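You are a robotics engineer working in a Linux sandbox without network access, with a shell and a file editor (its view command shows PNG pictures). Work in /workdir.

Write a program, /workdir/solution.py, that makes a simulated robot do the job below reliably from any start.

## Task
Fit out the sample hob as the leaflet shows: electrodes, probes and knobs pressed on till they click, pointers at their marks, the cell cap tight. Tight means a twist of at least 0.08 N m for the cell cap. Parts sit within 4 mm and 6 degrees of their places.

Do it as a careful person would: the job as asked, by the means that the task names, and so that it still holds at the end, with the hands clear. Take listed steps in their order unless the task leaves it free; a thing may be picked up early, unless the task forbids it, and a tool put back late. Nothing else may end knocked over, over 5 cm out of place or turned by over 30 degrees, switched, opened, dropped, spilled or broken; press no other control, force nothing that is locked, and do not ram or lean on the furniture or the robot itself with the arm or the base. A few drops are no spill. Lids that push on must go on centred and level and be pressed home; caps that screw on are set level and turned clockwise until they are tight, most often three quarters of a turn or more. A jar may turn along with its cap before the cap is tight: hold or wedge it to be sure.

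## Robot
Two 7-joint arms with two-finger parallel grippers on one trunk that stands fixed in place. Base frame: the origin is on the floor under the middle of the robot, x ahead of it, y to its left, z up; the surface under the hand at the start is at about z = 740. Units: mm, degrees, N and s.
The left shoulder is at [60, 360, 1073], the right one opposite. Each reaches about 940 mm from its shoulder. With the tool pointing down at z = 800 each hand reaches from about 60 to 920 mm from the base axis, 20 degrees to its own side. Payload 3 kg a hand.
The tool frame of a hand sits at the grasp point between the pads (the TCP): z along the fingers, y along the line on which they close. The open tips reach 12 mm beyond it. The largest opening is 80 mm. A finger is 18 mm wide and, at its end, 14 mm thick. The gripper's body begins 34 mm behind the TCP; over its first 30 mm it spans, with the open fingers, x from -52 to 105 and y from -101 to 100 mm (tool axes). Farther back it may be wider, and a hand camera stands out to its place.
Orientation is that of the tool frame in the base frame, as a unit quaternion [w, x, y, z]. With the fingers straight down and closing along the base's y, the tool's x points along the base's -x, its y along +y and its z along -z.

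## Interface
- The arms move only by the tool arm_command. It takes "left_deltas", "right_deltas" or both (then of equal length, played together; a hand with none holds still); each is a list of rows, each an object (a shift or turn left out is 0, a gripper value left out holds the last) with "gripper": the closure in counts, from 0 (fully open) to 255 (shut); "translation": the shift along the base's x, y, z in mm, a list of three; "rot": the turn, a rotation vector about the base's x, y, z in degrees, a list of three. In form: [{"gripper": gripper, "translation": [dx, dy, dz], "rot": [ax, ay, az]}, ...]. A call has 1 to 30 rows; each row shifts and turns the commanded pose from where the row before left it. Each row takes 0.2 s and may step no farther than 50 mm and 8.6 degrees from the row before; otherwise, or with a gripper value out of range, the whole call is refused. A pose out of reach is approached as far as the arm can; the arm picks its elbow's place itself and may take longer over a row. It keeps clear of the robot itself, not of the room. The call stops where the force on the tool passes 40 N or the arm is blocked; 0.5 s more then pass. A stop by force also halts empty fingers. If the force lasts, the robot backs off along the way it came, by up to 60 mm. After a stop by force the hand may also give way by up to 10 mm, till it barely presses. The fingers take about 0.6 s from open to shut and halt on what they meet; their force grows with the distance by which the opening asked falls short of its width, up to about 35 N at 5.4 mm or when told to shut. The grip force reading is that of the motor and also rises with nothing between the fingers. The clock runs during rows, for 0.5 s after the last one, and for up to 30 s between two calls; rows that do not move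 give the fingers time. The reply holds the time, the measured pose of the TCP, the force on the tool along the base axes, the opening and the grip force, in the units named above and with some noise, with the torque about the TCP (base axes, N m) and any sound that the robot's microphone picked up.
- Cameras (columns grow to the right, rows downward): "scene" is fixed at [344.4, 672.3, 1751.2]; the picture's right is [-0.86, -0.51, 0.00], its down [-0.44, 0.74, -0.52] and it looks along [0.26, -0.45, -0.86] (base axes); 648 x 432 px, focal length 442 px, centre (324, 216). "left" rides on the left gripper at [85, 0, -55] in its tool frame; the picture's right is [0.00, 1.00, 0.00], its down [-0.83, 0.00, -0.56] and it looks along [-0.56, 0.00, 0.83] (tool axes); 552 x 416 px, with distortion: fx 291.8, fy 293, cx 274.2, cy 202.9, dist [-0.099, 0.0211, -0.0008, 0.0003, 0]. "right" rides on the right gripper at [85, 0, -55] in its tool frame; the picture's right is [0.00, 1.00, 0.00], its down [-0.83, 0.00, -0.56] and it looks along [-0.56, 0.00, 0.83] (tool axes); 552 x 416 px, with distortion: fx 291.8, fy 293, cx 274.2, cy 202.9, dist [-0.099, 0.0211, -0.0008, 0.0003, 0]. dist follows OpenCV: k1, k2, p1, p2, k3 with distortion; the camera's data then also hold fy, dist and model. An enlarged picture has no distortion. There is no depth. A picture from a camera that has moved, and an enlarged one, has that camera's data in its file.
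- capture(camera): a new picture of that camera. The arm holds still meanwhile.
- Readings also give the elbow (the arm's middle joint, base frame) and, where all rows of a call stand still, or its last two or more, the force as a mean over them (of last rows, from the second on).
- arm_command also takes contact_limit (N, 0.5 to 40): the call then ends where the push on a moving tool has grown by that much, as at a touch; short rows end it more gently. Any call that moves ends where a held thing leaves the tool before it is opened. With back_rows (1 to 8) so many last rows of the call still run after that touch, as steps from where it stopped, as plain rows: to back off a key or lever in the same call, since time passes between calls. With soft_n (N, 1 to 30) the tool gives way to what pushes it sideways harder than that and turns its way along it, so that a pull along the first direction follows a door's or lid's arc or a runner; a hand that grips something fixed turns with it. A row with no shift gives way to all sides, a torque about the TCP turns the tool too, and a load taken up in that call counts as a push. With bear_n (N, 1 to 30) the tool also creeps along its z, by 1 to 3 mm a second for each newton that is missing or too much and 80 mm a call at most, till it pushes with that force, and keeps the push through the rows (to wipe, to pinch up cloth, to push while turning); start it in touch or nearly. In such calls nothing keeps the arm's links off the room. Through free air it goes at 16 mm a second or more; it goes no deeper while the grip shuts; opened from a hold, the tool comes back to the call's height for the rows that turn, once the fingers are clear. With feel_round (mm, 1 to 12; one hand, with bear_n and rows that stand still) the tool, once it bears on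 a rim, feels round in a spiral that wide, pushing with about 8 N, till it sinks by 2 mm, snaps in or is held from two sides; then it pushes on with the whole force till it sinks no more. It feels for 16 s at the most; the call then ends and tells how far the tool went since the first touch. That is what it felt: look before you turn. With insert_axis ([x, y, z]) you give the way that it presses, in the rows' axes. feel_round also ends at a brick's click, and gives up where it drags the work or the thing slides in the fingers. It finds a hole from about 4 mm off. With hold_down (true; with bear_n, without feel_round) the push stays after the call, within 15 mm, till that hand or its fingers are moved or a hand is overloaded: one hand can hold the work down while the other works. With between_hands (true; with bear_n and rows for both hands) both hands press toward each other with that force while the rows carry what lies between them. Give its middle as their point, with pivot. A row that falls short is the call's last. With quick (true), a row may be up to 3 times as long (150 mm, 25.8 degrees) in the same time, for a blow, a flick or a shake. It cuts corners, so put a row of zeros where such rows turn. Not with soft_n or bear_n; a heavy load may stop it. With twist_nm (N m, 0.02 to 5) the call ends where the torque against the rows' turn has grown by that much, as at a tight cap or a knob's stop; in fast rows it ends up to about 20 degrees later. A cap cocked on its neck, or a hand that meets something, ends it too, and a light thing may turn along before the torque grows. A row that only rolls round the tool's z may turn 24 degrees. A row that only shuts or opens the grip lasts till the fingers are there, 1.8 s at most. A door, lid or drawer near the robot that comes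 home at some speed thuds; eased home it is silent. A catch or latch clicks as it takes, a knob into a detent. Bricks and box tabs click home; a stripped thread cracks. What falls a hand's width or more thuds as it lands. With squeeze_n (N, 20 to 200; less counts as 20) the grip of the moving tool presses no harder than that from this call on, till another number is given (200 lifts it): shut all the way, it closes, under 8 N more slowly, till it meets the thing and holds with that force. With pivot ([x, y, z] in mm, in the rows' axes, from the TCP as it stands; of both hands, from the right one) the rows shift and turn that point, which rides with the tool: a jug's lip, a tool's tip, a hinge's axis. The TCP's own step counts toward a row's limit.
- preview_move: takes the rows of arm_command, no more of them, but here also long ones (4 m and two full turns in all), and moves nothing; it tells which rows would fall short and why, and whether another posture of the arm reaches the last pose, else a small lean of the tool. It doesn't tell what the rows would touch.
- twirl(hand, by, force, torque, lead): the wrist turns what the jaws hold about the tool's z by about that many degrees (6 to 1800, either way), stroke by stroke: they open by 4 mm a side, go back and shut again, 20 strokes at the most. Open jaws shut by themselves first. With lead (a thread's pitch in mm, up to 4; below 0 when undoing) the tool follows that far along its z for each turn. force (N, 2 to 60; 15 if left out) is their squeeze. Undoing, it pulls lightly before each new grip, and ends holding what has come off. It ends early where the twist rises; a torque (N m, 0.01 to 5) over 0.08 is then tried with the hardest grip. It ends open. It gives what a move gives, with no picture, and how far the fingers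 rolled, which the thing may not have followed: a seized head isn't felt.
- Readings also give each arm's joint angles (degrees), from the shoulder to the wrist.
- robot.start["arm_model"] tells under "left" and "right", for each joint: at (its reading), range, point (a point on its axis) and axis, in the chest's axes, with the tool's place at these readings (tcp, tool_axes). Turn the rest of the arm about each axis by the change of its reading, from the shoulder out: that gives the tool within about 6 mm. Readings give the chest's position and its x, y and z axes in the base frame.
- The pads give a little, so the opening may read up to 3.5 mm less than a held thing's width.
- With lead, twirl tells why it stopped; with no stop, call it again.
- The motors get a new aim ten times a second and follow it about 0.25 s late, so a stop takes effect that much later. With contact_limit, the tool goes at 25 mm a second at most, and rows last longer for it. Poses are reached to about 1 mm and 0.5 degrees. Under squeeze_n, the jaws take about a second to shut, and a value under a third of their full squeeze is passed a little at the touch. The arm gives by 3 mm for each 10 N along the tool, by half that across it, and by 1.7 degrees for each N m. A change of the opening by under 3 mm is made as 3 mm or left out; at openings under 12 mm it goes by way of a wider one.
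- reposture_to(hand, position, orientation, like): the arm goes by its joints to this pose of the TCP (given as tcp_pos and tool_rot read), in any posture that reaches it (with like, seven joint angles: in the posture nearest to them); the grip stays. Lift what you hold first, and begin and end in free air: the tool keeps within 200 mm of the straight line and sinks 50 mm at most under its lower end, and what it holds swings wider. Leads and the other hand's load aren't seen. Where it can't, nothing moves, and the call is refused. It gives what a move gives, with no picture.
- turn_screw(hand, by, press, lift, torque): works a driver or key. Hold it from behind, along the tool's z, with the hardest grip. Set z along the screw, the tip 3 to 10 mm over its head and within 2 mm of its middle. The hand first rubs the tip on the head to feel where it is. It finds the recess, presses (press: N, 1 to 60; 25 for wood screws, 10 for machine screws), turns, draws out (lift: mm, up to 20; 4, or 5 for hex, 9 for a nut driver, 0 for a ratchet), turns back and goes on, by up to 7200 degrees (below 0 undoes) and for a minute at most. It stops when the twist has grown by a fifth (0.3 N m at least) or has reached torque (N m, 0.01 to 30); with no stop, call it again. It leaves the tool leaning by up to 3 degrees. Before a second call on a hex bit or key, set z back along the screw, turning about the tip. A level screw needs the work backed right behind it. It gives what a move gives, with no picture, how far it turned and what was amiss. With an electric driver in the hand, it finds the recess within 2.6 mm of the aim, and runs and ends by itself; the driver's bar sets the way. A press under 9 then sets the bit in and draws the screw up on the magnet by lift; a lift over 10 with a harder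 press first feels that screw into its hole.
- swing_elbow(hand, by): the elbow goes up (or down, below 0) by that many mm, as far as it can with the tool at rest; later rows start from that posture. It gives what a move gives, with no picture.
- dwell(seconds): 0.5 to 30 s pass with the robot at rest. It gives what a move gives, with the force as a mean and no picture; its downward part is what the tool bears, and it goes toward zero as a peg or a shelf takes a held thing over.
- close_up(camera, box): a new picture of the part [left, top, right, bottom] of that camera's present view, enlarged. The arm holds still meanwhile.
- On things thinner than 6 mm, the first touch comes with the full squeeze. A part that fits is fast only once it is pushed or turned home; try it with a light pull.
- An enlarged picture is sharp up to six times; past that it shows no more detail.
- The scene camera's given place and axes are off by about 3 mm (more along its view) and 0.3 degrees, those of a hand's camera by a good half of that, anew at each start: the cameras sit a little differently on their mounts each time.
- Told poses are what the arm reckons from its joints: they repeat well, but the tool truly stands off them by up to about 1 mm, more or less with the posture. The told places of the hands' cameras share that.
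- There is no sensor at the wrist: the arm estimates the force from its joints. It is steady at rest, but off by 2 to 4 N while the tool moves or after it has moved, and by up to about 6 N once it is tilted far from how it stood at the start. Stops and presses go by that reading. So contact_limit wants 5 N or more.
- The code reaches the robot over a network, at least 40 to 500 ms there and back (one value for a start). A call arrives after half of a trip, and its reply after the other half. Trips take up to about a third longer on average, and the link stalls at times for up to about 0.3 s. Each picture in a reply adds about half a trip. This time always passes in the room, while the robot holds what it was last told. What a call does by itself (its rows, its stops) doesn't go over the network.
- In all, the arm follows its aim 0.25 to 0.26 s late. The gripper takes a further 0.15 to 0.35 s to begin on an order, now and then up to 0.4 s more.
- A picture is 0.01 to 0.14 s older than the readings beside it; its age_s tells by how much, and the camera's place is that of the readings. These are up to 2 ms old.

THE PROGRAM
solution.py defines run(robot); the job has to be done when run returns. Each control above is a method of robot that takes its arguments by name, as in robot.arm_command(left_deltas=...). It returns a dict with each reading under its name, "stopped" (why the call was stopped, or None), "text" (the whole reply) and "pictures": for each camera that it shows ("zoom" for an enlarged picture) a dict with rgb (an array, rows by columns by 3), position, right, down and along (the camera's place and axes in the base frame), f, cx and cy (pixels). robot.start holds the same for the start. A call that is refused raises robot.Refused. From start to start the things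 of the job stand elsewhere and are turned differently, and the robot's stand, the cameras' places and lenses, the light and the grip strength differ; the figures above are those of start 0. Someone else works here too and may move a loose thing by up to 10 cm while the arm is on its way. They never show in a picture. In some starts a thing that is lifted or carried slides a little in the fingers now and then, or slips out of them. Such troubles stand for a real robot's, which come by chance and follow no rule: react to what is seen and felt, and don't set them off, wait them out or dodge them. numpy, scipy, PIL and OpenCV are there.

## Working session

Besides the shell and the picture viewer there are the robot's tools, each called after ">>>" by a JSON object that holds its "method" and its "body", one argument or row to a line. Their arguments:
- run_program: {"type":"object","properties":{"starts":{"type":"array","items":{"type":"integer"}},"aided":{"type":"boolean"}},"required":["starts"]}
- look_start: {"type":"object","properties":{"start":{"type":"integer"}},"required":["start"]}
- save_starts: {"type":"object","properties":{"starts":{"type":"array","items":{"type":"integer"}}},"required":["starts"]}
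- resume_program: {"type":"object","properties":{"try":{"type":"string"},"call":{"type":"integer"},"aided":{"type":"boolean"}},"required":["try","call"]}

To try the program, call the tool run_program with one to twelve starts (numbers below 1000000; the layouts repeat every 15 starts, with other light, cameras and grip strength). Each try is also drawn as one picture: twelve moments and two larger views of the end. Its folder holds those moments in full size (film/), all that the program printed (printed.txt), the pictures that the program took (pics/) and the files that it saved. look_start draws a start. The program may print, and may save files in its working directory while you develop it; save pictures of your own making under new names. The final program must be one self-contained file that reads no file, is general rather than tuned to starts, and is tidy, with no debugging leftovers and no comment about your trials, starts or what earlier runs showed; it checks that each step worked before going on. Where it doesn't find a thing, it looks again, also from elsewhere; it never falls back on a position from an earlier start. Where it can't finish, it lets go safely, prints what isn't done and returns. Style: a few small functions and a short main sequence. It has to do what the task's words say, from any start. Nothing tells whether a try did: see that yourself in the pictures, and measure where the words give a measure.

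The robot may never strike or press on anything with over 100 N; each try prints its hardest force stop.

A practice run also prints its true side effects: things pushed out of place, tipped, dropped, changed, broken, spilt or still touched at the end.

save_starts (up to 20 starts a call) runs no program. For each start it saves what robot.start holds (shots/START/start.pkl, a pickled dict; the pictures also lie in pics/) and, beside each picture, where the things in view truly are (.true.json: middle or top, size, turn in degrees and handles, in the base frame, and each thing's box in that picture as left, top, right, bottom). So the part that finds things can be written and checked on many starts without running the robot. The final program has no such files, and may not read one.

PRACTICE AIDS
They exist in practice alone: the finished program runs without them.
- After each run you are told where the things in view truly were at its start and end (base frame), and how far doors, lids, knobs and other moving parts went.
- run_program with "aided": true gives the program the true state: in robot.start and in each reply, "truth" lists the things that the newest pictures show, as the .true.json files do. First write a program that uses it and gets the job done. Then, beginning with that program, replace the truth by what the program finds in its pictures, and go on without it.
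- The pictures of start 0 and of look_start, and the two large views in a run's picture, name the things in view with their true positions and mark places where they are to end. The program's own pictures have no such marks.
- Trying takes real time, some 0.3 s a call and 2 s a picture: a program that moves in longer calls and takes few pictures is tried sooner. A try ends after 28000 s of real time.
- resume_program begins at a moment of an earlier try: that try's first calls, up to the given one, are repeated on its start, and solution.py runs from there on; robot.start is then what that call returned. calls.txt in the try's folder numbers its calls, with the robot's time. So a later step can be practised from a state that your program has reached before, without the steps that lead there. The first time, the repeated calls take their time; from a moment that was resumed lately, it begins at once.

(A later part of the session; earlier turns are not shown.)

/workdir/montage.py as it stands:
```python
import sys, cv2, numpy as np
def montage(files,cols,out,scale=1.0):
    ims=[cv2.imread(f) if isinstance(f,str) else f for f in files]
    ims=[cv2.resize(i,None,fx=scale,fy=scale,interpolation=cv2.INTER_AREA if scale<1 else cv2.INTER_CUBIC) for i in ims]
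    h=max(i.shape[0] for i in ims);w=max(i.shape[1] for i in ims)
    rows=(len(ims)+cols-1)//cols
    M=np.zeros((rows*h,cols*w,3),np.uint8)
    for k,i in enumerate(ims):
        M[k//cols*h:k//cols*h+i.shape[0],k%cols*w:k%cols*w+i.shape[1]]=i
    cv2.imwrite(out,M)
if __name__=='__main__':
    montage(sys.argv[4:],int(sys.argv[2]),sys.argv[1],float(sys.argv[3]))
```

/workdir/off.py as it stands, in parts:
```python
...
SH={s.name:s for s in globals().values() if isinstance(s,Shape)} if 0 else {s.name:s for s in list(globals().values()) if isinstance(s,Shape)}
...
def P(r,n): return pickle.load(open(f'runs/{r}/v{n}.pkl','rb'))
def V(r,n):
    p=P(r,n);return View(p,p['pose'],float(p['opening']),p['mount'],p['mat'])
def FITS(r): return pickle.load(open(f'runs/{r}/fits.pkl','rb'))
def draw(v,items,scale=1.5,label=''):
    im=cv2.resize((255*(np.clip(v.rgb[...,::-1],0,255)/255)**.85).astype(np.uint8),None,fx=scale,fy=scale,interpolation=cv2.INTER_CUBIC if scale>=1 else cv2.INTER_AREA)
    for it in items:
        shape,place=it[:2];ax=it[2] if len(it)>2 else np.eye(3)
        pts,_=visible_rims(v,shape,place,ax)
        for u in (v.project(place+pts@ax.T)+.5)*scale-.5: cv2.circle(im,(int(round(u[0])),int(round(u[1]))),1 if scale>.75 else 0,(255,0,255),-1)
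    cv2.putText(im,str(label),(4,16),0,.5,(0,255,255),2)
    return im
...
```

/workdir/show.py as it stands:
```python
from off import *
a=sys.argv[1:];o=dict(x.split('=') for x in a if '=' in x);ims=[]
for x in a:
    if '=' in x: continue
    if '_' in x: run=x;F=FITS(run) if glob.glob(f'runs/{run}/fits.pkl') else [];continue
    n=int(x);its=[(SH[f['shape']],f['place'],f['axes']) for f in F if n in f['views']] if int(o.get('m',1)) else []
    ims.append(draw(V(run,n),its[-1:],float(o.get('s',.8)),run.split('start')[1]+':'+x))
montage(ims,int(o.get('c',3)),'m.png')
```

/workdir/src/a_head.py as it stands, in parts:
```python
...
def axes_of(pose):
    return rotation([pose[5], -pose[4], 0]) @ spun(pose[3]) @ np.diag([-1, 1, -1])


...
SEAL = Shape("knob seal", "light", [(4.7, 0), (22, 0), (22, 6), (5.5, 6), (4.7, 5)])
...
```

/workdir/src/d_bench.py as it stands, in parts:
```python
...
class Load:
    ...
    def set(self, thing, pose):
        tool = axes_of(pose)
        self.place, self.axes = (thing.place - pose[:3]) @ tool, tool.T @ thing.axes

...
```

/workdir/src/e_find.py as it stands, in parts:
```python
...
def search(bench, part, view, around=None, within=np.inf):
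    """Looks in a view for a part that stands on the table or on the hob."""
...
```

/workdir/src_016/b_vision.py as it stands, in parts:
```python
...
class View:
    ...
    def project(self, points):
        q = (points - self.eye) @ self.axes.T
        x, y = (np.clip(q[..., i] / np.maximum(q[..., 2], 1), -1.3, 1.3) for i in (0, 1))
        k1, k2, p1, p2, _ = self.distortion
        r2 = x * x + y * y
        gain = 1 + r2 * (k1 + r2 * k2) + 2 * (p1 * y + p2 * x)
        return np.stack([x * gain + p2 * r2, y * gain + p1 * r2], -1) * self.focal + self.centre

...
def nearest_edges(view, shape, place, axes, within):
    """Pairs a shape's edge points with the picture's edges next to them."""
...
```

>>> {"method": "run_program", "body": {
  "starts": [43,44,32,33],
  "aided": true
}}

```text
start 43: the program ran to its end; ended at 1014 s after 652 calls; force stops 0; side effects: none; picture: runs/017_start43/film.png
truly, at the start (base frame, mm): drip pan middle [645.0, 430.0, 747.0], turned -90.0 degrees; burner crown middle [871.0, 607.0, 753.0], turned -93.0 degrees; flame ring middle [696.0, 577.0, 746.0], turned -86.0 degrees; centre cap middle [604.0, 261.0, 748.0], turned -91.0 degrees; pan support middle [817.0, 428.0, 769.0], turned -95.0 degrees; knob seal middle [583.0, 565.0, 743.0], turned -71.0 degrees; drip pan middle [677.0, -235.0, 747.0], turned -90.0 degrees; burner crown middle [851.0, -417.0, 753.0], turned -74.0 degrees; flame ring middle [707.0, -381.0, 746.0], turned -84.0 degrees; centre cap middle [587.0, -70.0, 748.0], turned -101.0 degrees; pan support middle [868.0, -240.0, 769.0], turned -87.0 degrees; knob seal middle [563.0, -404.0, 743.0], turned -94.0 degrees; igniter cell middle [588.0, 100.0, 769.0], turned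 -90.0 degrees; burner electrode middle [588.0, 195.0, 767.0], turned -90.0 degrees; flame probe middle [588.0, 150.0, 767.0], turned -90.0 degrees; pointer knob middle [612.0, 309.0, 751.0], turned -90.0 degrees
truly, at the end (base frame, mm): drip pan middle [810.0, 223.0, 805.0], turned -93.0 degrees; burner crown middle [811.0, 221.0, 816.0], turned -93.0 degrees; flame ring middle [810.0, 221.0, 828.0], turned -88.0 degrees; centre cap middle [811.0, 222.0, 828.0], turned -91.0 degrees; pan support middle [812.0, 223.0, 827.0], turned -90.0 degrees; knob seal middle [684.0, 175.0, 801.0], turned 22.0 degrees; drip pan middle [811.0, -22.0, 805.0], turned -134.0 degrees; burner crown middle [810.0, -22.0, 816.0], turned -59.0 degrees; flame ring middle [810.0, -22.0, 828.0], turned -176.0 degrees; centre cap middle [810.0, -22.0, 828.0], turned -101.0 degrees; pan support middle [812.0, -22.0, 827.0], turned -90.0 degrees; knob seal middle [686.0, 25.0, 801.0], turned -94.0 degrees; burner electrode middle [832.0, 222.0, 822.0], turned -90.0 degrees; flame probe middle [789.0, 222.0, 822.0], turned -105.0 degrees; pointer knob middle [580.0, 349.0, 751.0], turned -90.0 degrees; burner electrode middle [832.0, -22.0, 822.0], turned -75.0 degrees
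Starting over: the right hand's flame probe doesn't go in.
Starting over: the right hand's flame probe doesn't go in.
Starting over: the right hand's flame probe doesn't go in.
Starting over: the right hand's flame probe doesn't go in.
Starting over: the left hand's flame ring doesn't go in.
Starting over: the left hand's flame ring doesn't go in.
Starting over: the left hand's knob seal doesn't go in.
Starting over: can't find the left hand's knob seal.
Starting over: can't find the left hand's knob seal.
Starting over: can't find the left hand's knob seal.
Starting over: no room or reach for gripping the left hand's knob.
Starting over: no room or reach for gripping the left hand's knob.
Starting over: no room or reach for gripping the left hand's knob.
Starting over: no room or reach for gripping the left hand's knob.

start 44: the program ran to its end; ended at 1033 s after 532 calls; force stops 0; side effects: none; picture: runs/017_start44/film.png
truly, at the start (base frame, mm): drip pan middle [649.0, 434.0, 747.0], turned -90.0 degrees; burner crown middle [867.0, 606.0, 753.0], turned -83.0 degrees; flame ring middle [680.0, 591.0, 746.0], turned -85.0 degrees; centre cap middle [618.0, 274.0, 748.0], turned -81.0 degrees; pan support middle [830.0, 435.0, 769.0], turned -90.0 degrees; knob seal middle [572.0, 548.0, 743.0], turned -87.0 degrees; drip pan middle [643.0, -243.0, 747.0], turned -96.0 degrees; burner crown middle [852.0, -426.0, 753.0], turned -102.0 degrees; flame ring middle [694.0, -419.0, 746.0], turned -85.0 degrees; centre cap middle [584.0, -66.0, 748.0], turned -60.0 degrees; pan support middle [820.0, -219.0, 769.0], turned -88.0 degrees; knob seal middle [584.0, -377.0, 743.0], turned -120.0 degrees; igniter cell middle [588.0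, 100.0, 769.0], turned -90.0 degrees; burner electrode middle [588.0, 195.0, 767.0], turned -90.0 degrees; flame probe middle [588.0, 150.0, 767.0], turned -90.0 degrees; pointer knob middle [584.0, 323.0, 751.0], turned -91.0 degrees
truly, at the end (base frame, mm): drip pan middle [810.0, 221.0, 805.0], turned -93.0 degrees; burner crown middle [809.0, 222.0, 816.0], turned -83.0 degrees; flame ring middle [809.0, 221.0, 828.0], turned -86.0 degrees; centre cap middle [809.0, 222.0, 828.0], turned -81.0 degrees; pan support middle [811.0, 220.0, 827.0], turned -90.0 degrees; knob seal middle [685.0, 174.0, 801.0], turned -88.0 degrees; drip pan middle [810.0, -22.0, 805.0], turned -115.0 degrees; burner crown middle [811.0, -23.0, 816.0], turned -101.0 degrees; flame ring middle [710.0, -388.0, 746.0], turned -78.0 degrees; centre cap middle [810.0, -23.0, 828.0], turned -60.0 degrees; pan support middle [812.0, -23.0, 827.0], turned -90.0 degrees; knob seal middle [687.0, 27.0, 817.0], turned -101.0 degrees; igniter cell middle [686.0, 100.0, 797.0], turned 122.0 degrees; burner electrode middle [832.0, 222.0, 822.0], turned -90.0 degrees; flame probe middle [789.0, 222.0, 822.0], turned -130.0 degrees; pointer knob middle [685.0, 175.0, 817.0], turned -91.0 degrees
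Starting over: the left hand's flame probe doesn't go in.
Starting over: the right hand's flame ring doesn't go in.
Starting over: the right hand's flame ring doesn't go in.
Starting over: the right hand's flame ring doesn't go in.
Starting over: the right hand's flame ring doesn't go in.
Starting over: the right hand's knob seal doesn't go in.
Starting over: can't find the right hand's knob seal.
Starting over: can't find the right hand's knob seal.
Starting over: can't find the right hand's knob seal.
Starting over: no room or reach for gripping the right hand's knob.
Starting over: no room or reach for gripping the right hand's knob.
Starting over: no room or reach for gripping the right hand's knob.
Starting over: no room or reach for gripping the right hand's knob.

start 32: the program ran to its end; ended at 739 s after 459 calls; force stops 0; side effects: none; picture: runs/017_start32/film.png
truly, at the start (base frame, mm): drip pan middle [641.0, 436.0, 747.0], turned -86.0 degrees; burner crown middle [865.0, 623.0, 753.0], turned -120.0 degrees; flame ring middle [702.0, 585.0, 746.0], turned -76.0 degrees; centre cap middle [597.0, 275.0, 748.0], turned -122.0 degrees; pan support middle [830.0, 422.0, 769.0], turned -88.0 degrees; knob seal middle [568.0, 552.0, 743.0], turned -82.0 degrees; drip pan middle [648.0, -247.0, 747.0], turned -81.0 degrees; burner crown middle [872.0, -410.0, 753.0], turned -103.0 degrees; flame ring middle [708.0, -410.0, 746.0], turned -92.0 degrees; centre cap middle [561.0, -73.0, 748.0], turned -69.0 degrees; pan support middle [844.0, -233.0, 769.0], turned -96.0 degrees; knob seal middle [597.0, -373.0, 743.0], turned -53.0 degrees; igniter cell middle [588.0, 100.0, 769.0], turned -90.0 degrees; burner electrode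 middle [588.0, 195.0, 767.0], turned -90.0 degrees; flame probe middle [588.0, 150.0, 767.0], turned -90.0 degrees; pointer knob middle [588.0, 328.0, 751.0], turned -90.0 degrees
truly, at the end (base frame, mm): drip pan middle [810.0, 222.0, 805.0], turned -82.0 degrees; burner crown middle [811.0, 222.0, 816.0], turned -120.0 degrees; flame ring middle [811.0, 221.0, 828.0], turned -75.0 degrees; centre cap middle [811.0, 222.0, 828.0], turned -122.0 degrees; pan support middle [811.0, 221.0, 827.0], turned -90.0 degrees; knob seal middle [685.0, 176.0, 801.0], turned -82.0 degrees; drip pan middle [809.0, -23.0, 805.0], turned -116.0 degrees; burner crown middle [809.0, -23.0, 816.0], turned -88.0 degrees; flame ring middle [809.0, -22.0, 828.0], turned -122.0 degrees; centre cap middle [810.0, -22.0, 828.0], turned -39.0 degrees; pan support middle [810.0, -23.0, 827.0], turned -90.0 degrees; knob seal middle [685.0, 25.0, 801.0], turned -55.0 degrees; igniter cell middle [686.0, 99.0, 797.0], turned 90.0 degrees; burner electrode middle [832.0, 222.0, 822.0], turned 90.0 degrees; flame probe middle [789.0, 222.0, 822.0], turned -90.0 degrees; pointer knob middle [685.0, 175.0, 817.0], turned -89.0 degrees
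Starting over: the left hand's flame probe doesn't go in.
Starting over: the right hand's flame ring doesn't go in.

start 33: the program ran to its end; ended at 1255 s after 662 calls; force stops 0; side effects: none; picture: runs/017_start33/film.png
truly, at the start (base frame, mm): drip pan middle [623.0, 443.0, 747.0], turned -100.0 degrees; burner crown middle [902.0, 621.0, 753.0], turned -60.0 degrees; flame ring middle [689.0, 623.0, 746.0], turned -82.0 degrees; centre cap middle [599.0, 277.0, 748.0], turned -100.0 degrees; pan support middle [821.0, 427.0, 769.0], turned -89.0 degrees; knob seal middle [569.0, 588.0, 743.0], turned -78.0 degrees; drip pan middle [624.0, -245.0, 747.0], turned -100.0 degrees; burner crown middle [874.0, -424.0, 753.0], turned -78.0 degrees; flame ring middle [704.0, -410.0, 746.0], turned -109.0 degrees; centre cap middle [602.0, -60.0, 748.0], turned -72.0 degrees; pan support middle [845.0, -232.0, 769.0], turned -91.0 degrees; knob seal middle [587.0, -375.0, 743.0], turned -54.0 degrees; igniter cell middle [588.0, 100.0, 769.0], turned -90.0 degrees; burner electrode middle [588.0, 195.0, 767.0], turned -90.0 degrees; flame probe middle [588.0, 150.0, 767.0], turned -90.0 degrees; pointer knob middle [595.0, 328.0, 751.0], turned -90.0 degrees
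truly, at the end (base frame, mm): drip pan middle [810.0, 221.0, 805.0], turned -97.0 degrees; burner crown middle [809.0, 222.0, 816.0], turned -60.0 degrees; flame ring middle [809.0, 222.0, 828.0], turned -86.0 degrees; centre cap middle [810.0, 222.0, 828.0], turned -100.0 degrees; pan support middle [810.0, 221.0, 827.0], turned -90.0 degrees; knob seal middle [685.0, 174.0, 801.0], turned -77.0 degrees; drip pan middle [809.0, -23.0, 805.0], turned -116.0 degrees; burner crown middle [810.0, -21.0, 816.0], turned -63.0 degrees; flame ring middle [809.0, -21.0, 828.0], turned 162.0 degrees; centre cap middle [810.0, -22.0, 828.0], turned -73.0 degrees; pan support middle [810.0, -22.0, 827.0], turned -90.0 degrees; igniter cell middle [587.0, 79.0, 765.0], turned -139.0 degrees; burner electrode middle [832.0, 222.0, 822.0], turned -90.0 degrees; flame probe middle [789.0, 222.0, 821.0], turned -90.0 degrees; pointer knob middle [685.0, 175.0, 817.0], turned -90.0 degrees; burner electrode middle [831.0, -22.0, 822.0], turned -29.0 degrees
Starting over: the left hand's flame probe doesn't go in.
Starting over: the right hand's flame probe doesn't go in.
Starting over: the right hand's flame probe doesn't go in.
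Starting over: can't pin down the right hand's flame probe.
Starting over: the right hand's flame probe doesn't click.
Starting over: the left hand's flame ring doesn't go in.
Starting over: the left hand's flame ring doesn't go in.
Starting over: the left hand's flame ring doesn't go in.
Starting over: the fingers didn't close on the left hand's cell.
Starting over: no room or reach for gripping the left hand's cell.
Starting over: no room or reach for gripping the left hand's cell.
Starting over: no room or reach for gripping the left hand's cell.
```

```bash
cd /workdir && cat > lg.py <<'E'
import sys,re
# lg.py run pattern_from count
L=open(f'runs/{sys.argv[1]}/log.txt').read().split('\n');n=int(sys.argv[3]);skip=int(sys.argv[4]) if len(sys.argv)>4 else 0
i=[i for i,l in enumerate(L) if re.search(sys.argv[2],l)][skip]
for l in (L[i:i+n] if n>0 else L[i+n:i+1]):
    l=re.sub(r"(left|right) hand's ",lambda m:m[1][0]+'.',l);l=re.sub(r'\s+',' ',l).replace('[ ','[').replace(' ]',']');l=re.sub(r'^\d+s ','',l);print(l[:150])
E
python lg.py 017_start32 "PLAN left hand's flame probe" 24; echo; python lg.py 017_start32 "PLAN right hand's flame ring" 18; echo; python lg.py 017_start44 "PLAN right hand's knob seal" 12
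```

```text
c64 p21 PLAN l.flame probe [587.6 149.9 746.] 3.0 [587.6 149.9 780.5 -180. 0. 0.] 23
c69 p22 HELD l.flame probe [-0. 0. -1.] [0. -0. -0.] 0.71 open 9.9 29.1
c71 p23 HELD l.flame probe [0. 0. 0.] [0. -0. 0.] 0.64 open 9.9 29.2
c73 p23 DOWN l.flame probe 8.1 entry 10 [0.4 -0.1 8.1 -0. 0. 0.] [1.4 0.6 3.1]
c75 p24 HELD l.flame probe [0. 0. 0.] [0. -0. -0.] 0.55 open 9.9 29.0
c77 p24 DOWN l.flame probe 7.8 entry 10 [0.8 -0.1 7.8 -0. 0. 0.] [0.4 2.1 3.2]
c79 p25 HELD l.flame probe [0. 0. 0.] [0. -0. 0.] 0.39 open 9.9 28.9
c81 p25 DOWN l.flame probe 9.5 entry 10 [-0.1 0.3 9.5 0. -0.1 0.] [0.1 1.3 2.]
c83 p26 HELD l.flame probe [0. 0. -1.] [0. -0. 0.] 0.52 open 9.9 29.0
c85 p26 DOWN l.flame probe 9.7 entry 10 [0.6 -0.3 9.7 -0. 0. 0.] [0.8 1.7 2.6]
c87 p27 HELD l.flame probe [0. 0. 1.] [0. -0. 0.] 0.31 open 9.9 29.5
c89 p27 DOWN l.flame probe 9.4 entry 10 [1. 0.8 9.4 -0. 0. 0.] [0.3 1.2 3.3]
c91 p28 HELD l.flame probe [0. 0. 0.] [0. -0. 0.] 0.34 open 9.9 28.7
c93 p28 DOWN l.flame probe 9.8 entry 10 [-0. -0.2 9.8 -0. 0.1 -0.2] [0.1 0.2 0.7]
c93 p28 SETBACK l.flame probe the l.flame probe doesn't go in
c97 p29 HELD l.flame probe [0. 0. 0.] [-0. 0. 0.] 0.39 open 9.9 29.5
c99 p29 DOWN l.flame probe 1.0 entry 25.9 [1.1 -0.7 1. 0. -0.1 0.3] [0.8 1.7 2.5]
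c103 p30 LOC l.flame probe [0.5 -0.6 -0.] 0.91
c103 p30 PLAN l.flame probe [588.1 149.3 746.] 3.0 [588.1 149.3 780.5 -180. 0. 0.] 23
c108 p31 HELD l.flame probe [0. 0. -0.5] [-0. 0. 0.] 0.55 open 9.9 29.3
c110 p32 HELD l.flame probe [0. 0. 0.] [-0. -0. 0.] 0.51 open 9.9 29.0
c112 p32 DOWN l.flame probe 7.6 entry 10 [0.3 0. 7.6 0. 0. 0.] [0.7 0.3 2.9]
c114 p33 HELD l.flame probe [0. 0. 0.] [-0. -0. 0.] 0.34 open 9.9 28.7
c116 p33 DOWN l.flame probe 6.4 entry 10 [0.1 0.1 6.4 0. -0.1 -0.] [0.1 1.4 2.3]

c280 p75 PLAN r.flame ring [708. -408.7 740.] 23.76 [708.1 -448.2 757.5 180. 0. 0.] 23
c285 p76 HELD r.flame ring [1. -0.3 -0.9] [-0. -0. 0.] 0.88 open 11.8 29.4
c285 p76 SETBACK r.flame ring the r.flame ring doesn't go in
c289 p77 HELD r.flame ring [-0.1 -0.3 0.3] [-0. -0.1 0.] 0.88 open 11.8 29.1
c291 p77 DOWN r.flame ring 0.39 entry 10 [0.5 0.2 0.4 0. -0. 0.2] [0.7 -1.7 -1.6]
c295 p78 LOC r.flame ring [-0.4 0.1 0.] 0.95
c295 p78 PLAN r.flame ring [719.6 -389.9 740.4] 23.83 [719.7 -429.4 757.9 180.2 0. 0.] 23
c300 p79 HELD r.flame ring [1. -0.9 -0.5] [-0. -0.1 0.] 0.88 open 11.8 29.2
c302 p80 HELD r.flame ring [-1.1 0.3 0.5] [-0. -0.2 0.] 0.88 open 11.8 29.0
c304 p80 DOWN r.flame ring 2.07 entry 14.0 [-0. 0.3 2.1 -0.2 -0. 0.2] [-0.1 -0.9 -2.2]
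c308 p81 SEAT r.flame ring [-0.4 0.8 -0.] 0.71 [-0.2 0.5 0.6] 0.17 0.74 0
c311 p82 LOC l.flame ring [-1.3 1. 0.] 0.95
c311 p82 PLAN l.flame ring [701.3 584.9 740.] 11.0 [711.5 546.8 757.5 -165. 0. 0.] 23
c316 p83 HELD l.flame ring [-0.6 0.7 -0.5] [0. 0.1 -0.] 0.92 open 11.8 29.3
c318 p84 HELD l.flame ring [0.8 0.1 -0.3] [-0.1 -0. 0.] 0.88 open 11.8 28.9
c320 p84 DOWN l.flame ring 2.52 entry 14.0 [0.2 0.2 2.5 0.2 -0. 0.1] [1.1 2.6 0.2]
c324 p85 SEAT l.flame ring [-0.5 -0. -0.] 0.75 [-0.3 -0. 0.4] 0.16 0.76 0
c326 p86 LOC l.pan support [-0.9 1.9 0.] 0.91

c413 p104 PLAN r.knob seal [583. -378.6 740.] 0.0 [583. -378.6 753.3 44.5 0. 0.] 58
c418 p105 HELD r.knob seal [3.3 0.8 -3.4] [0.2 0.9 -0.] 0.81 open 39.6 12.6
c420 p106 HELD r.knob seal [0.2 -0.4 -0.1] [0.1 0. -0.] 0.76 open 39.6 13.3
c422 p106 DOWN r.knob seal 21.92 entry 21.0 [-0.3 0.7 21.9 -0.2 -0. -0.3] [-0.1 1. 0.5]
c424 p107 HELD r.knob seal [-3.3 0.2 3.] [4.9 17.4 -0.8] 0.85 open 39.3 8.6
c424 p107 AWKWARD r.knob seal [683.7 20. 810.8 43.5 9.9 16.5] 593.39
c424 p107 SETBACK r.knob seal the r.knob seal doesn't go in
c427 p107 FELL r.knob seal [687. 26.3 816.8]
c435 p110 LOST r.knob seal the r.knob seal isn't where it was
c453 p119 SETBACK r.knob seal can't find the r.knob seal
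c458 p120 LOC r.knob seal [12.5 -11.8 0.] 0.06
c458 p120 LOST r.knob seal can't measure the r.knob seal
```

```bash
cd /workdir && cat > t4.py <<'E'
from off import *
import re
from scipy.optimize import minimize
def cases(runs):
    for r in runs:
        F=FITS(r);first=False
        for l in open(f'runs/{r}/log.txt'):
            if ' PLAN ' in l: first=True
            m=re.match(r"\d+s c\d+ p(\d+) HELD (\w+) hand's (.*?) \[(.*?)\] \[(.*?)\]",l)
            if m and first:
                first=False;n=int(m[1]);f=[f for f in F if n in f['views']][-1];p=P(r,n);T=axes_of(p['pose'])
                d=np.array(m[4].split(),float);yield r,n,SH[m[3]],p,f['place']-T@d,d,np.array(m[5].split(),float),f['q']
runs=[f'017_start{i}' for i in (43,44,32,33)]
if __name__=='__main__':
  import collections;D=collections.defaultdict(list);ims=[]
  for r,n,sh,p,place,d,w,q in cases(runs):
    D[sh.name].append(np.r_[d,w[:2],q])
    if sh is SEAL:
        v=V(r,n);T=axes_of(v.pose)
        def ax(x): return T@np.diag([x[0],x[1],1])@T.T
        x=np.array([1.02,v.opening/44,0,0])
        for reach in (3,2,1,.6):
            pts,uv,nn,wt=nearest_edges(v,SEAL,place+T@[0,x[2],x[3]],ax(x),reach)
            x=least_squares(lambda x:np.r_[((v.project(place+T@[0,x[2],x[3]]+pts@ax(x).T)-uv)*nn).sum(1)*wt,x[3]*3],x,loss='cauchy').x
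        print(r,n,'open',v.opening,np.round(x[:2]*44,1),x[2:].round(1),'was',d)
        ims.append(draw(v,[(SEAL,place+T@[0,x[2],x[3]],ax(x))],.55,f'{v.opening}'))
  montage(ims[:4],4,'m.png')
  for k,v in D.items(): print(k,len(v),np.median(v,0).round(2).tolist(),np.std(v,0).round(1).tolist(),np.min(v,0)[-1].round(2))
E
python t4.py
```

```text
017_start43 126 open 39.9 [44.  42.8] [-0.1 -1.1] was [ 1.5 -0.1 -2.1]
017_start43 162 open 40.9 [44.1 41.7] [-1.1 -1.6] was [-0.5 -1.1 -1.2]
017_start44 100 open 40.7 [44.6 41.7] [ 0.1 -0.4] was [ 0.7  0.1 -0.9]
017_start44 105 open 39.6 [45.3 42.9] [ 0.8 -1.1] was [ 3.3  0.8 -3.4]
017_start32 104 open 41.0 [44.8 42.6] [ 0.1 -0.3] was [ 1.1  0.1 -1.1]
017_start32 108 open 40.7 [44.5 42.4] [ 0.3 -0.2] was [ 0.3  0.4 -0.3]
017_start33 160 open 40.5 [45.1 42.9] [ 0.  -0.5] was [ 2.2  0.1 -2.2]
017_start33 164 open 40.7 [44.3 42.1] [ 0.9 -0.9] was [-0.5  0.9 -0.5]
cell 7 [0.0, 0.0, -1.0, 0.0, 0.0, 0.41] [0.0, 0.0, 0.5, 0.0, 0.0, 0.1] 0.24
flame probe 16 [0.0, 0.0, -0.5, 0.0, 0.0, 0.49] [0.2, 0.0, 1.0, 0.0, 0.0, 0.2] 0.19
electrode 8 [0.1, 0.0, -0.9, 0.0, 0.0, 0.52] [0.2, 0.0, 0.5, 0.0, 0.0, 0.2] 0.21
drip pan 8 [-0.7, 0.6, 1.15, -1.05, -0.15, 0.73] [4.1, 1.2, 0.5, 1.0, 0.1, 0.0] 0.71
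centre cap 8 [0.3, -0.15, -0.6, -0.15, 0.0, 0.87] [0.5, 0.6, 0.7, 0.2, 2.2, 0.2] 0.31
knob 7 [0.6, 0.0, -0.5, 0.0, 0.0, 0.93] [0.4, 0.5, 0.5, 0.4, 0.1, 0.0] 0.92
crown 8 [0.7, 0.35, -0.65, 0.0, -0.05, 0.86] [1.0, 0.7, 1.0, 0.2, 0.2, 0.0] 0.82
flame ring 17 [-0.1, 0.7, -0.8, -0.1, 0.0, 0.9] [0.8, 0.8, 0.8, 0.1, 0.1, 0.0] 0.87
pan support 8 [0.55, 0.05, -1.15, -0.3, -0.35, 0.84] [1.4, 0.7, 1.1, 0.3, 1.1, 0.1] 0.7
cell cap 4 [0.55, 0.2, -0.8, -0.15, 0.9, 0.88] [0.4, 0.2, 0.3, 0.4, 0.7, 0.0] 0.84
knob seal 8 [0.9, 0.1, -1.15, -0.1, 0.35, 0.86] [1.2, 0.6, 1.0, 0.3, 0.5, 0.1] 0.65
```

View /workdir/m.png

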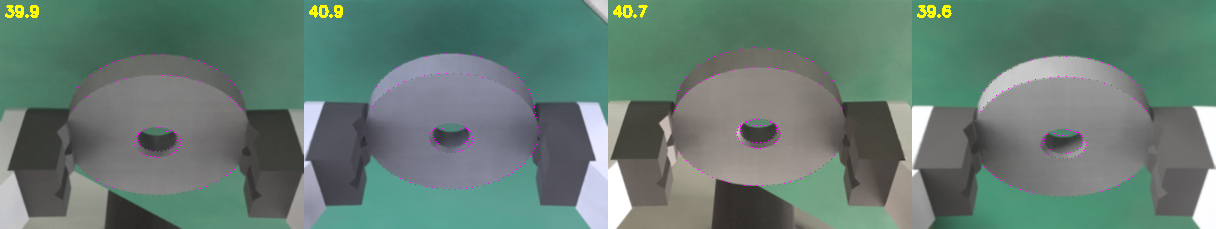

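```bash
cd /workdir && python lg.py 017_start33 "PLAN left hand's cell " 5; python lg.py 017_start33 "CAP" 40 | grep -v PUSH | sed -n '5,12p'; echo ...; python lg.py 017_start33 "didn't close" -3; echo; python lg.py 017_start33 "SETBACK right hand's flame probe" 42 1 | grep -v HELD; grep -h "PRESS" runs/017*/log.txt | cut -d' ' -f4- | awk '{print $(NF-1),$NF}' | tr '\n' ';'
```

```text
c32 p12 PLAN l.cell [588.3 99.8 744.] 0.0 [588.3 99.8 796. 0. 0. 0.] 26
c37 p13 HELD l.cell [0. -0. -1.] [-0. -0. 0.] 0.45 open 12.7 38.9
c39 p14 LOC l.cell cap [0.2 -1.6 -0.] 0.76
c39 p14 PUSH [937.8 313.6 740.] 42.95 [917.3 285.6 797.2 180. 26. 0.]
c43 p15 LOC l.cell cap [1.7 -2.3 0.] 0.75
c39 p14 LOC l.cell cap [0.2 -1.6 -0.] 0.76
c43 p15 LOC l.cell cap [1.7 -2.3 0.] 0.75
c46 p16 LOC l.cell cap [0.2 -2.7 -0.] 0.79
c49 p17 LOC l.cell cap [5.1 -3.2 0.] 0.76
c52 p18 LOC l.cell cap [2.8 -3.4 0.] 0.73
c55 p19 LOC l.cell cap [4.6 -1.4 0.] 0.73
c58 p20 HELD l.cell [0. 0. 0.] [-0. -0. -0.] 0.39 open 12.7 39.0
c60 p20 DOWN l.cell 1.0 entry 16.0 [0.4 -0. 1. 0.2 -0.1 0.2] [-0.6 0.6 0.7]
...
c528 p142 SEAT r.pan support [1.1 1.3 0.] 0.58 [0.9 1.1 0.2] 0.4 0.59 -0.14
c531 p143 LOC l.cell [5.8 5.5 0.] 0.3
c531 p143 PLAN l.cell [594.1 105.4 744.] 0.0 [594.1 105.4 796. -134.8 0. 0.] 26
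c534 p143 SETBACK l.cell the fingers didn't close on the l.cell

c241 p64 SETBACK r.flame probe the r.flame probe doesn't go in
c247 p65 DOWN r.flame probe -0.1 entry 10.19 [-0.5 0.4 -0.1 -0.1 0. 0.] [1.9 0.4 0.8]
c251 p66 LOC r.flame probe [-6.1 -1.9 0.] 0.3
c251 p66 LOST r.flame probe can't measure the r.flame probe
c255 p68 LOC r.flame probe [-0.8 -0.2 0.] 0.29
c255 p68 LOST r.flame probe can't measure the r.flame probe
c259 p70 LOC r.flame probe [-3.5 -6.5 -0.] 0.24
c259 p70 LOST r.flame probe can't measure the r.flame probe
c263 p72 LOC r.flame probe [-0.8 0.2 -0.] 0.27
c263 p72 LOST r.flame probe can't measure the r.flame probe
c267 p74 LOC r.flame probe [-0.8 0.8 -0.] 0.28
c267 p74 LOST r.flame probe can't measure the r.flame probe
c271 p76 LOC r.flame probe [-3.5 -6.2 -0.] 0.2
c271 p76 LOST r.flame probe can't measure the r.flame probe
c273 p77 SETBACK r.flame probe can't pin down the r.flame probe
c278 p78 LOC r.flame probe [0.4 -0.4 -0.] 0.26
c278 p78 LOST r.flame probe can't measure the r.flame probe
c282 p80 LOC r.flame probe [-0.8 -0.4 -0.] 0.28
c282 p80 LOST r.flame probe can't measure the r.flame probe
c286 p82 LOC r.flame probe [-0.8 0. 0.] 0.25
c286 p82 LOST r.flame probe can't measure the r.flame probe
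c290 p84 LOC r.flame probe [-0.8 0.3 -0.] 0.32
c290 p84 PLAN r.flame probe [587.1 106.7 740.] 18.59 [587. 107.4 775.9 105. 2.6 -9.7] 23
c295 p85 UNSURE r.flame probe
c299 p86 DOWN r.flame probe 4.9 entry 10 [-0.1 0.4 4.9 0.2 0.1 0.1] [1.6 0.4 -0.2]
c300 p86 PRESS [787. -23.1 840.6 179.9 10.7 0.3] [-8.7 -4.2 23.1] False
c301 p86 PRESS [789.5 -22.4 831. 179.8 11.1 0.4] [-5.1 -1.8 31.2] False
c301 p86 SETBACK r.flame probe the r.flame probe doesn't click
c307 p87 DOWN r.flame probe 5.8 entry 54.0 [0.3 0.1 5.8 0. 0. 0.2] [0.7 -0.9 -1.9]
c309 p87 GAVE UP r.flame probe
c311 p88 LOC r.electrode [-4.3 -1.1 -0.] 0.79
c311 p88 PLAN r.electrode [586.3 3.3 746.] 10.67 [585.6 4.5 782.8 120. 10. -17.3] 23
c316 p89 UNSURE r.electrode
c320 p90 DOWN r.electrode 6.3 entry 10 [0.4 0.4 6.3 0. 0.4 0.1] [0. 1.1 0.4]
c321 p90 ! heard: snap
c321 p90 PRESS [830. -22.1 836.8 180. 19.7 0.2] [-1.9 2.4 13.5] True
15.8] True;20.9] True;13.3] True;] True;0.8] True;2.3] True;14.5] True;3.6] True;23.1] False;31.2] False;13.5] True;] True;1.3] True;17.1] True;1.6] True;21.9] True;-1.1] True;16.8] True;3.9] True;13.7] True;21.7] True;3.8] True;
```

```bash
cd /workdir && python lg.py 017_start33 "PLAN right hand's flame probe" 48 | grep -E "DOWN|SETB|PLAN|AWK|FELL" ; python show.py 017_start33 20 64 65 66 84 143 c=3 s=.65
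```

```text
c148 p41 PLAN r.flame probe [586. 48.9 746.] 9.34 [586.7 48.9 781.9 -0. -10. 0.] 23
c157 p43 DOWN r.flame probe 9.3 entry 10 [0.4 0.4 9.3 -0.2 0.1 0.3] [-1.3 -0.6 -1.1]
c161 p44 DOWN r.flame probe 9.2 entry 10 [0.3 0.2 9.2 0.1 0.2 -0.3] [1.7 0.4 0.6]
c165 p45 DOWN r.flame probe 9.0 entry 10 [-0.6 -0.1 9. 0. -0.2 -0.2] [0.6 2.3 0.1]
c169 p46 DOWN r.flame probe 9.2 entry 10 [0.4 0.3 9.2 0. -0.2 0.4] [0.5 1.4 -0.6]
c173 p47 DOWN r.flame probe 9.4 entry 10 [0.4 -0.2 9.4 -0. -0.1 0.4] [1.4 0.5 -1.1]
c177 p48 DOWN r.flame probe 9.1 entry 10 [0.8 -0.1 9.1 -0. -0.1 -0.2] [1. 1.4 0.4]
c177 p48 SETBACK r.flame probe the r.flame probe doesn't go in
c183 p49 DOWN r.flame probe 8.9 entry 23.53 [0.6 0.2 8.9 -0.1 -0.1 0.4] [0.4 0.4 -1.7]
c187 p50 DOWN r.flame probe 9.3 entry 23.53 [0.5 0.4 9.3 -0.4 0.2 -0.2] [1. 0.4 -0.3]
c191 p51 DOWN r.flame probe 9.1 entry 23.53 [0.3 -0.2 9.1 0.1 0.5 0.1] [0.5 2.1 -0.8]
c195 p52 DOWN r.flame probe 9.2 entry 23.53 [-0.4 0.3 9.2 -0. -0.2 -0.2] [-0.1 1.6 0.6]
c199 p53 DOWN r.flame probe 9.1 entry 23.53 [-0.3 -0.1 9.1 0. 0.1 -0.1] [1.9 0.3 1.5]
c203 p54 DOWN r.flame probe 9.2 entry 23.53 [-0.2 0.9 9.2 -0.1 -0.2 0.3] [2.2 -0.3 0.6]
c204 p54 FELL r.flame probe [585.7 51.3 755.2]
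c212 p57 PLAN r.flame probe [582.7 48.4 760.] 7.09 [582.2 48.9 795.9 135. 7.1 -7.1] 23
c221 p59 DOWN r.flame probe 13.9 entry 10 [-0.7 0.1 13.9 -0. 0.2 -0.2] [-1.3 -0.5 -1.1]
c225 p60 DOWN r.flame probe 13.9 entry 10 [0.1 0.3 13.9 0. -0.2 0.] [1.5 1.1 -0.9]
c229 p61 DOWN r.flame probe 13.0 entry 10 [0.4 0.2 13. -0. 0. 0.] [3. 3.6 -0.4]
c233 p62 DOWN r.flame probe 13.9 entry 10 [-0.1 0.2 13.9 -0. 0. 0.] [-0.3 2.6 -0.3]
c237 p63 DOWN r.flame probe 13.9 entry 10 [0.5 0.1 13.9 -0. 0. -0.1] [1. 0.9 0.2]
c241 p64 DOWN r.flame probe 14.0 entry 10 [0.5 0.2 14. 0. -0.2 -0.2] [1. 1.1 -2.2]
c241 p64 SETBACK r.flame probe the r.flame probe doesn't go in
c247 p65 DOWN r.flame probe -0.1 entry 10.19 [-0.5 0.4 -0.1 -0.1 0. 0.] [1.9 0.4 0.8]
```

View /workdir/m.png

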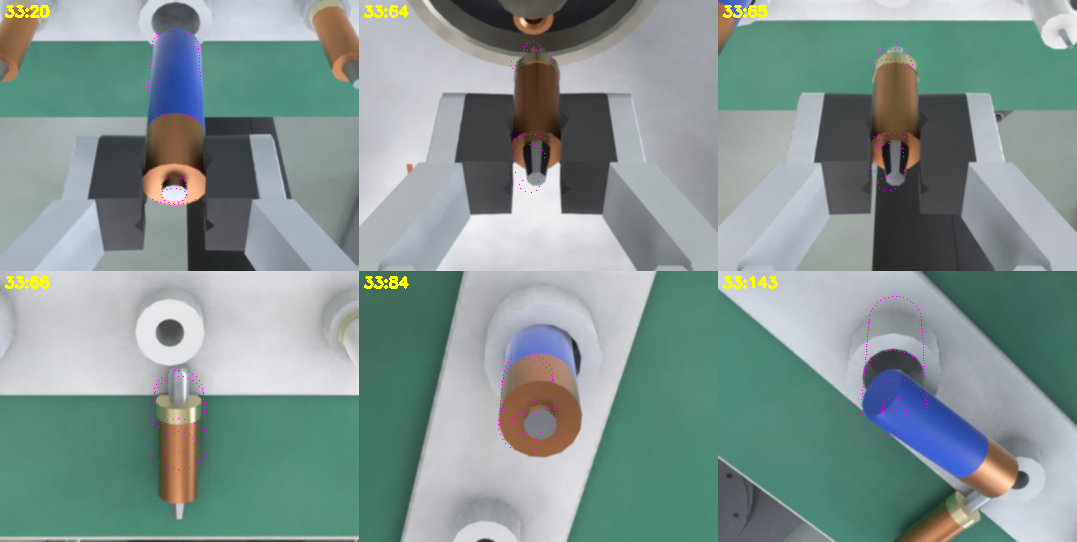

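```bash
cd /workdir && cat > t6.py <<'E'
from off import *
import re
out=[];ims=[]
for r in sorted(x[5:] for x in glob.glob('runs/01[67]_*')):
    F=FITS(r);seen=set();row=[]
    for l in open(f'runs/{r}/log.txt'):
        m=re.match(r"\d+s c\d+ p(\d+) LOC (?:(\w+) hand's )?(flame probe|electrode)(?: \((\w+))?",l)
        if m:
            side=m[2] or m[4];k=(side,m[3])
            if k in seen: continue
            seen.add(k);n=int(m[1]);f=[f for f in F if n in f['views']][-1]
            y=100+(1 if side=='left' else -1)*(50 if 'probe' in m[3] else 95);e=f['place']-[588,y,746]
            row.append(f"{side[0]}{m[3][0]} {e[0]:4.1f} {e[1]:4.1f} {e[2]:4.1f} q{f['q']:.2f}")
            if abs(e[0])>1.3: ims.append(draw(V(r,n),[(SH[m[3]],f['place'])],.7,f'{r[9:]}:{n}'))
    print(r[4:],' | '.join(sorted(row)))
montage(ims[:6],3,'m.png')
E
python t6.py; grep -h FIT runs/017_start33/log.txt | cut -c1-120
```

```text
start0 le  0.3 -0.3  0.0 q0.75 | lf  0.3 -0.4  0.0 q0.79 | re  1.2 -2.1  0.0 q0.73 | rf  1.1 -2.1  0.0 q0.63
start1 le -0.0 -0.3  0.0 q0.78 | lf -0.2 -0.4  0.0 q0.78 | re  0.0 -1.2  0.0 q0.79 | rf  0.1 -1.3  0.0 q0.81
start12 le  0.4  0.3  0.0 q0.78 | lf  0.2  0.2  0.0 q0.74 | re  1.2 -1.5  0.0 q0.68 | rf  0.9 -1.8  0.0 q0.70
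start13 le  0.1  0.1  0.0 q0.73 | lf  0.1 -0.0  0.0 q0.82 | re -0.8 -1.4  0.0 q0.71 | rf -1.3 -1.4  0.0 q0.66
start2 le  0.8 -0.5  0.0 q0.71 | lf  0.4 -0.6  0.0 q0.83 | re  1.9  1.0  0.0 q0.79 | rf  1.9  0.7  0.0 q0.61
start3 le  0.7  0.5  0.0 q0.72 | lf  1.1  0.5  0.0 q0.83 | re  1.0  0.6  0.0 q0.74 | rf  0.7  0.8  0.0 q0.59
start4 le  0.1 -0.2  0.0 q0.78 | lf  0.2 -0.1  0.0 q0.82 | re -0.5  1.4  0.0 q0.81 | rf -1.0  1.6  0.0 q0.69
start5 le  0.1  1.1  0.0 q0.75 | lf  0.2  0.8  0.0 q0.83 | re  1.4 -1.5  0.0 q0.67 | rf  1.5 -1.4  0.0 q0.60
start6 le -0.1 -0.4  0.0 q0.76 | lf -0.4 -0.3  0.0 q0.83 | re -1.5 -0.8  0.0 q0.72 | rf -1.5 -0.5  0.0 q0.71
start7 le -0.6 -0.3  0.0 q0.75 | lf -0.7 -0.1  0.0 q0.86 | re  2.0  1.0  0.0 q0.78 | rf  1.8  0.8  0.0 q0.72
start8 le  0.4  0.2  0.0 q0.75 | lf -0.0  0.2  0.0 q0.86 | re  1.0 -1.5  0.0 q0.75 | rf  0.8 -1.5  0.0 q0.69
start9 le -0.7 -0.6  0.0 q0.61 | lf -1.0 -0.5  0.0 q0.78 | re -1.2 -0.2  0.0 q0.76 | rf -0.9 -0.3  0.0 q0.76
start32 le -0.1 -0.1  0.0 q0.67 | lf -0.4 -0.1  0.0 q0.84 | re  0.5  1.3  0.0 q0.80 | rf  0.0  1.0  0.0 q0.75
start33 le -0.1 -0.2  0.0 q0.69 | lf -0.1 -0.1  0.0 q0.83 | re -1.7 -1.7  0.0 q0.79 | rf -2.0 -1.1  0.0 q0.65
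start43 le  0.0  0.4  0.0 q0.71 | lf  0.1  0.1  0.0 q0.72 | re  1.0 -0.4  0.0 q0.78 | rf  0.6 -0.4  0.0 q0.66
start44 le  0.2 -0.8  0.0 q0.75 | lf  0.2 -0.5  0.0 q0.68 | re -0.6 -1.1  0.0 q0.62 | rf  0.1 -1.1  0.0 q0.78
43s c17 p6 FIT burner [808.9 -22.4 797.9] [0.0, 0.0, 0.0, 0.0, 0.0, 0.0] 0.83
43s c17 p6 FIT burner [808.2 -23.2 797.9] [1.37, -0.05, 1.86, 0.27, 0.26, -0.23] 0.65
46s c19 p7 FIT shaft [683.   24.1 797.9] [0.0, 0.0, 0.0, 0.0, 0.0, 0.0] 0.78
66s c28 p10 FIT burner [812.3 222.2 798. ] [0.0, 0.0, 0.0, 0.0, 0.0, 0.0] 0.78
66s c28 p10 FIT burner [810.  221.6 798. ] [1.53, 1.56, -1.97, 0.13, 0.15, -0.28] 0.66
68s c30 p11 FIT shaft [685.4 174.8 798. ] [0.0, 0.0, 0.0, 0.0, 0.0, 0.0] 0.82
68s c30 p11 FIT neck [684.9  99.4 798. ] [0.0, 0.0, 0.0, 0.0, 0.0, 0.0] 0.71
```

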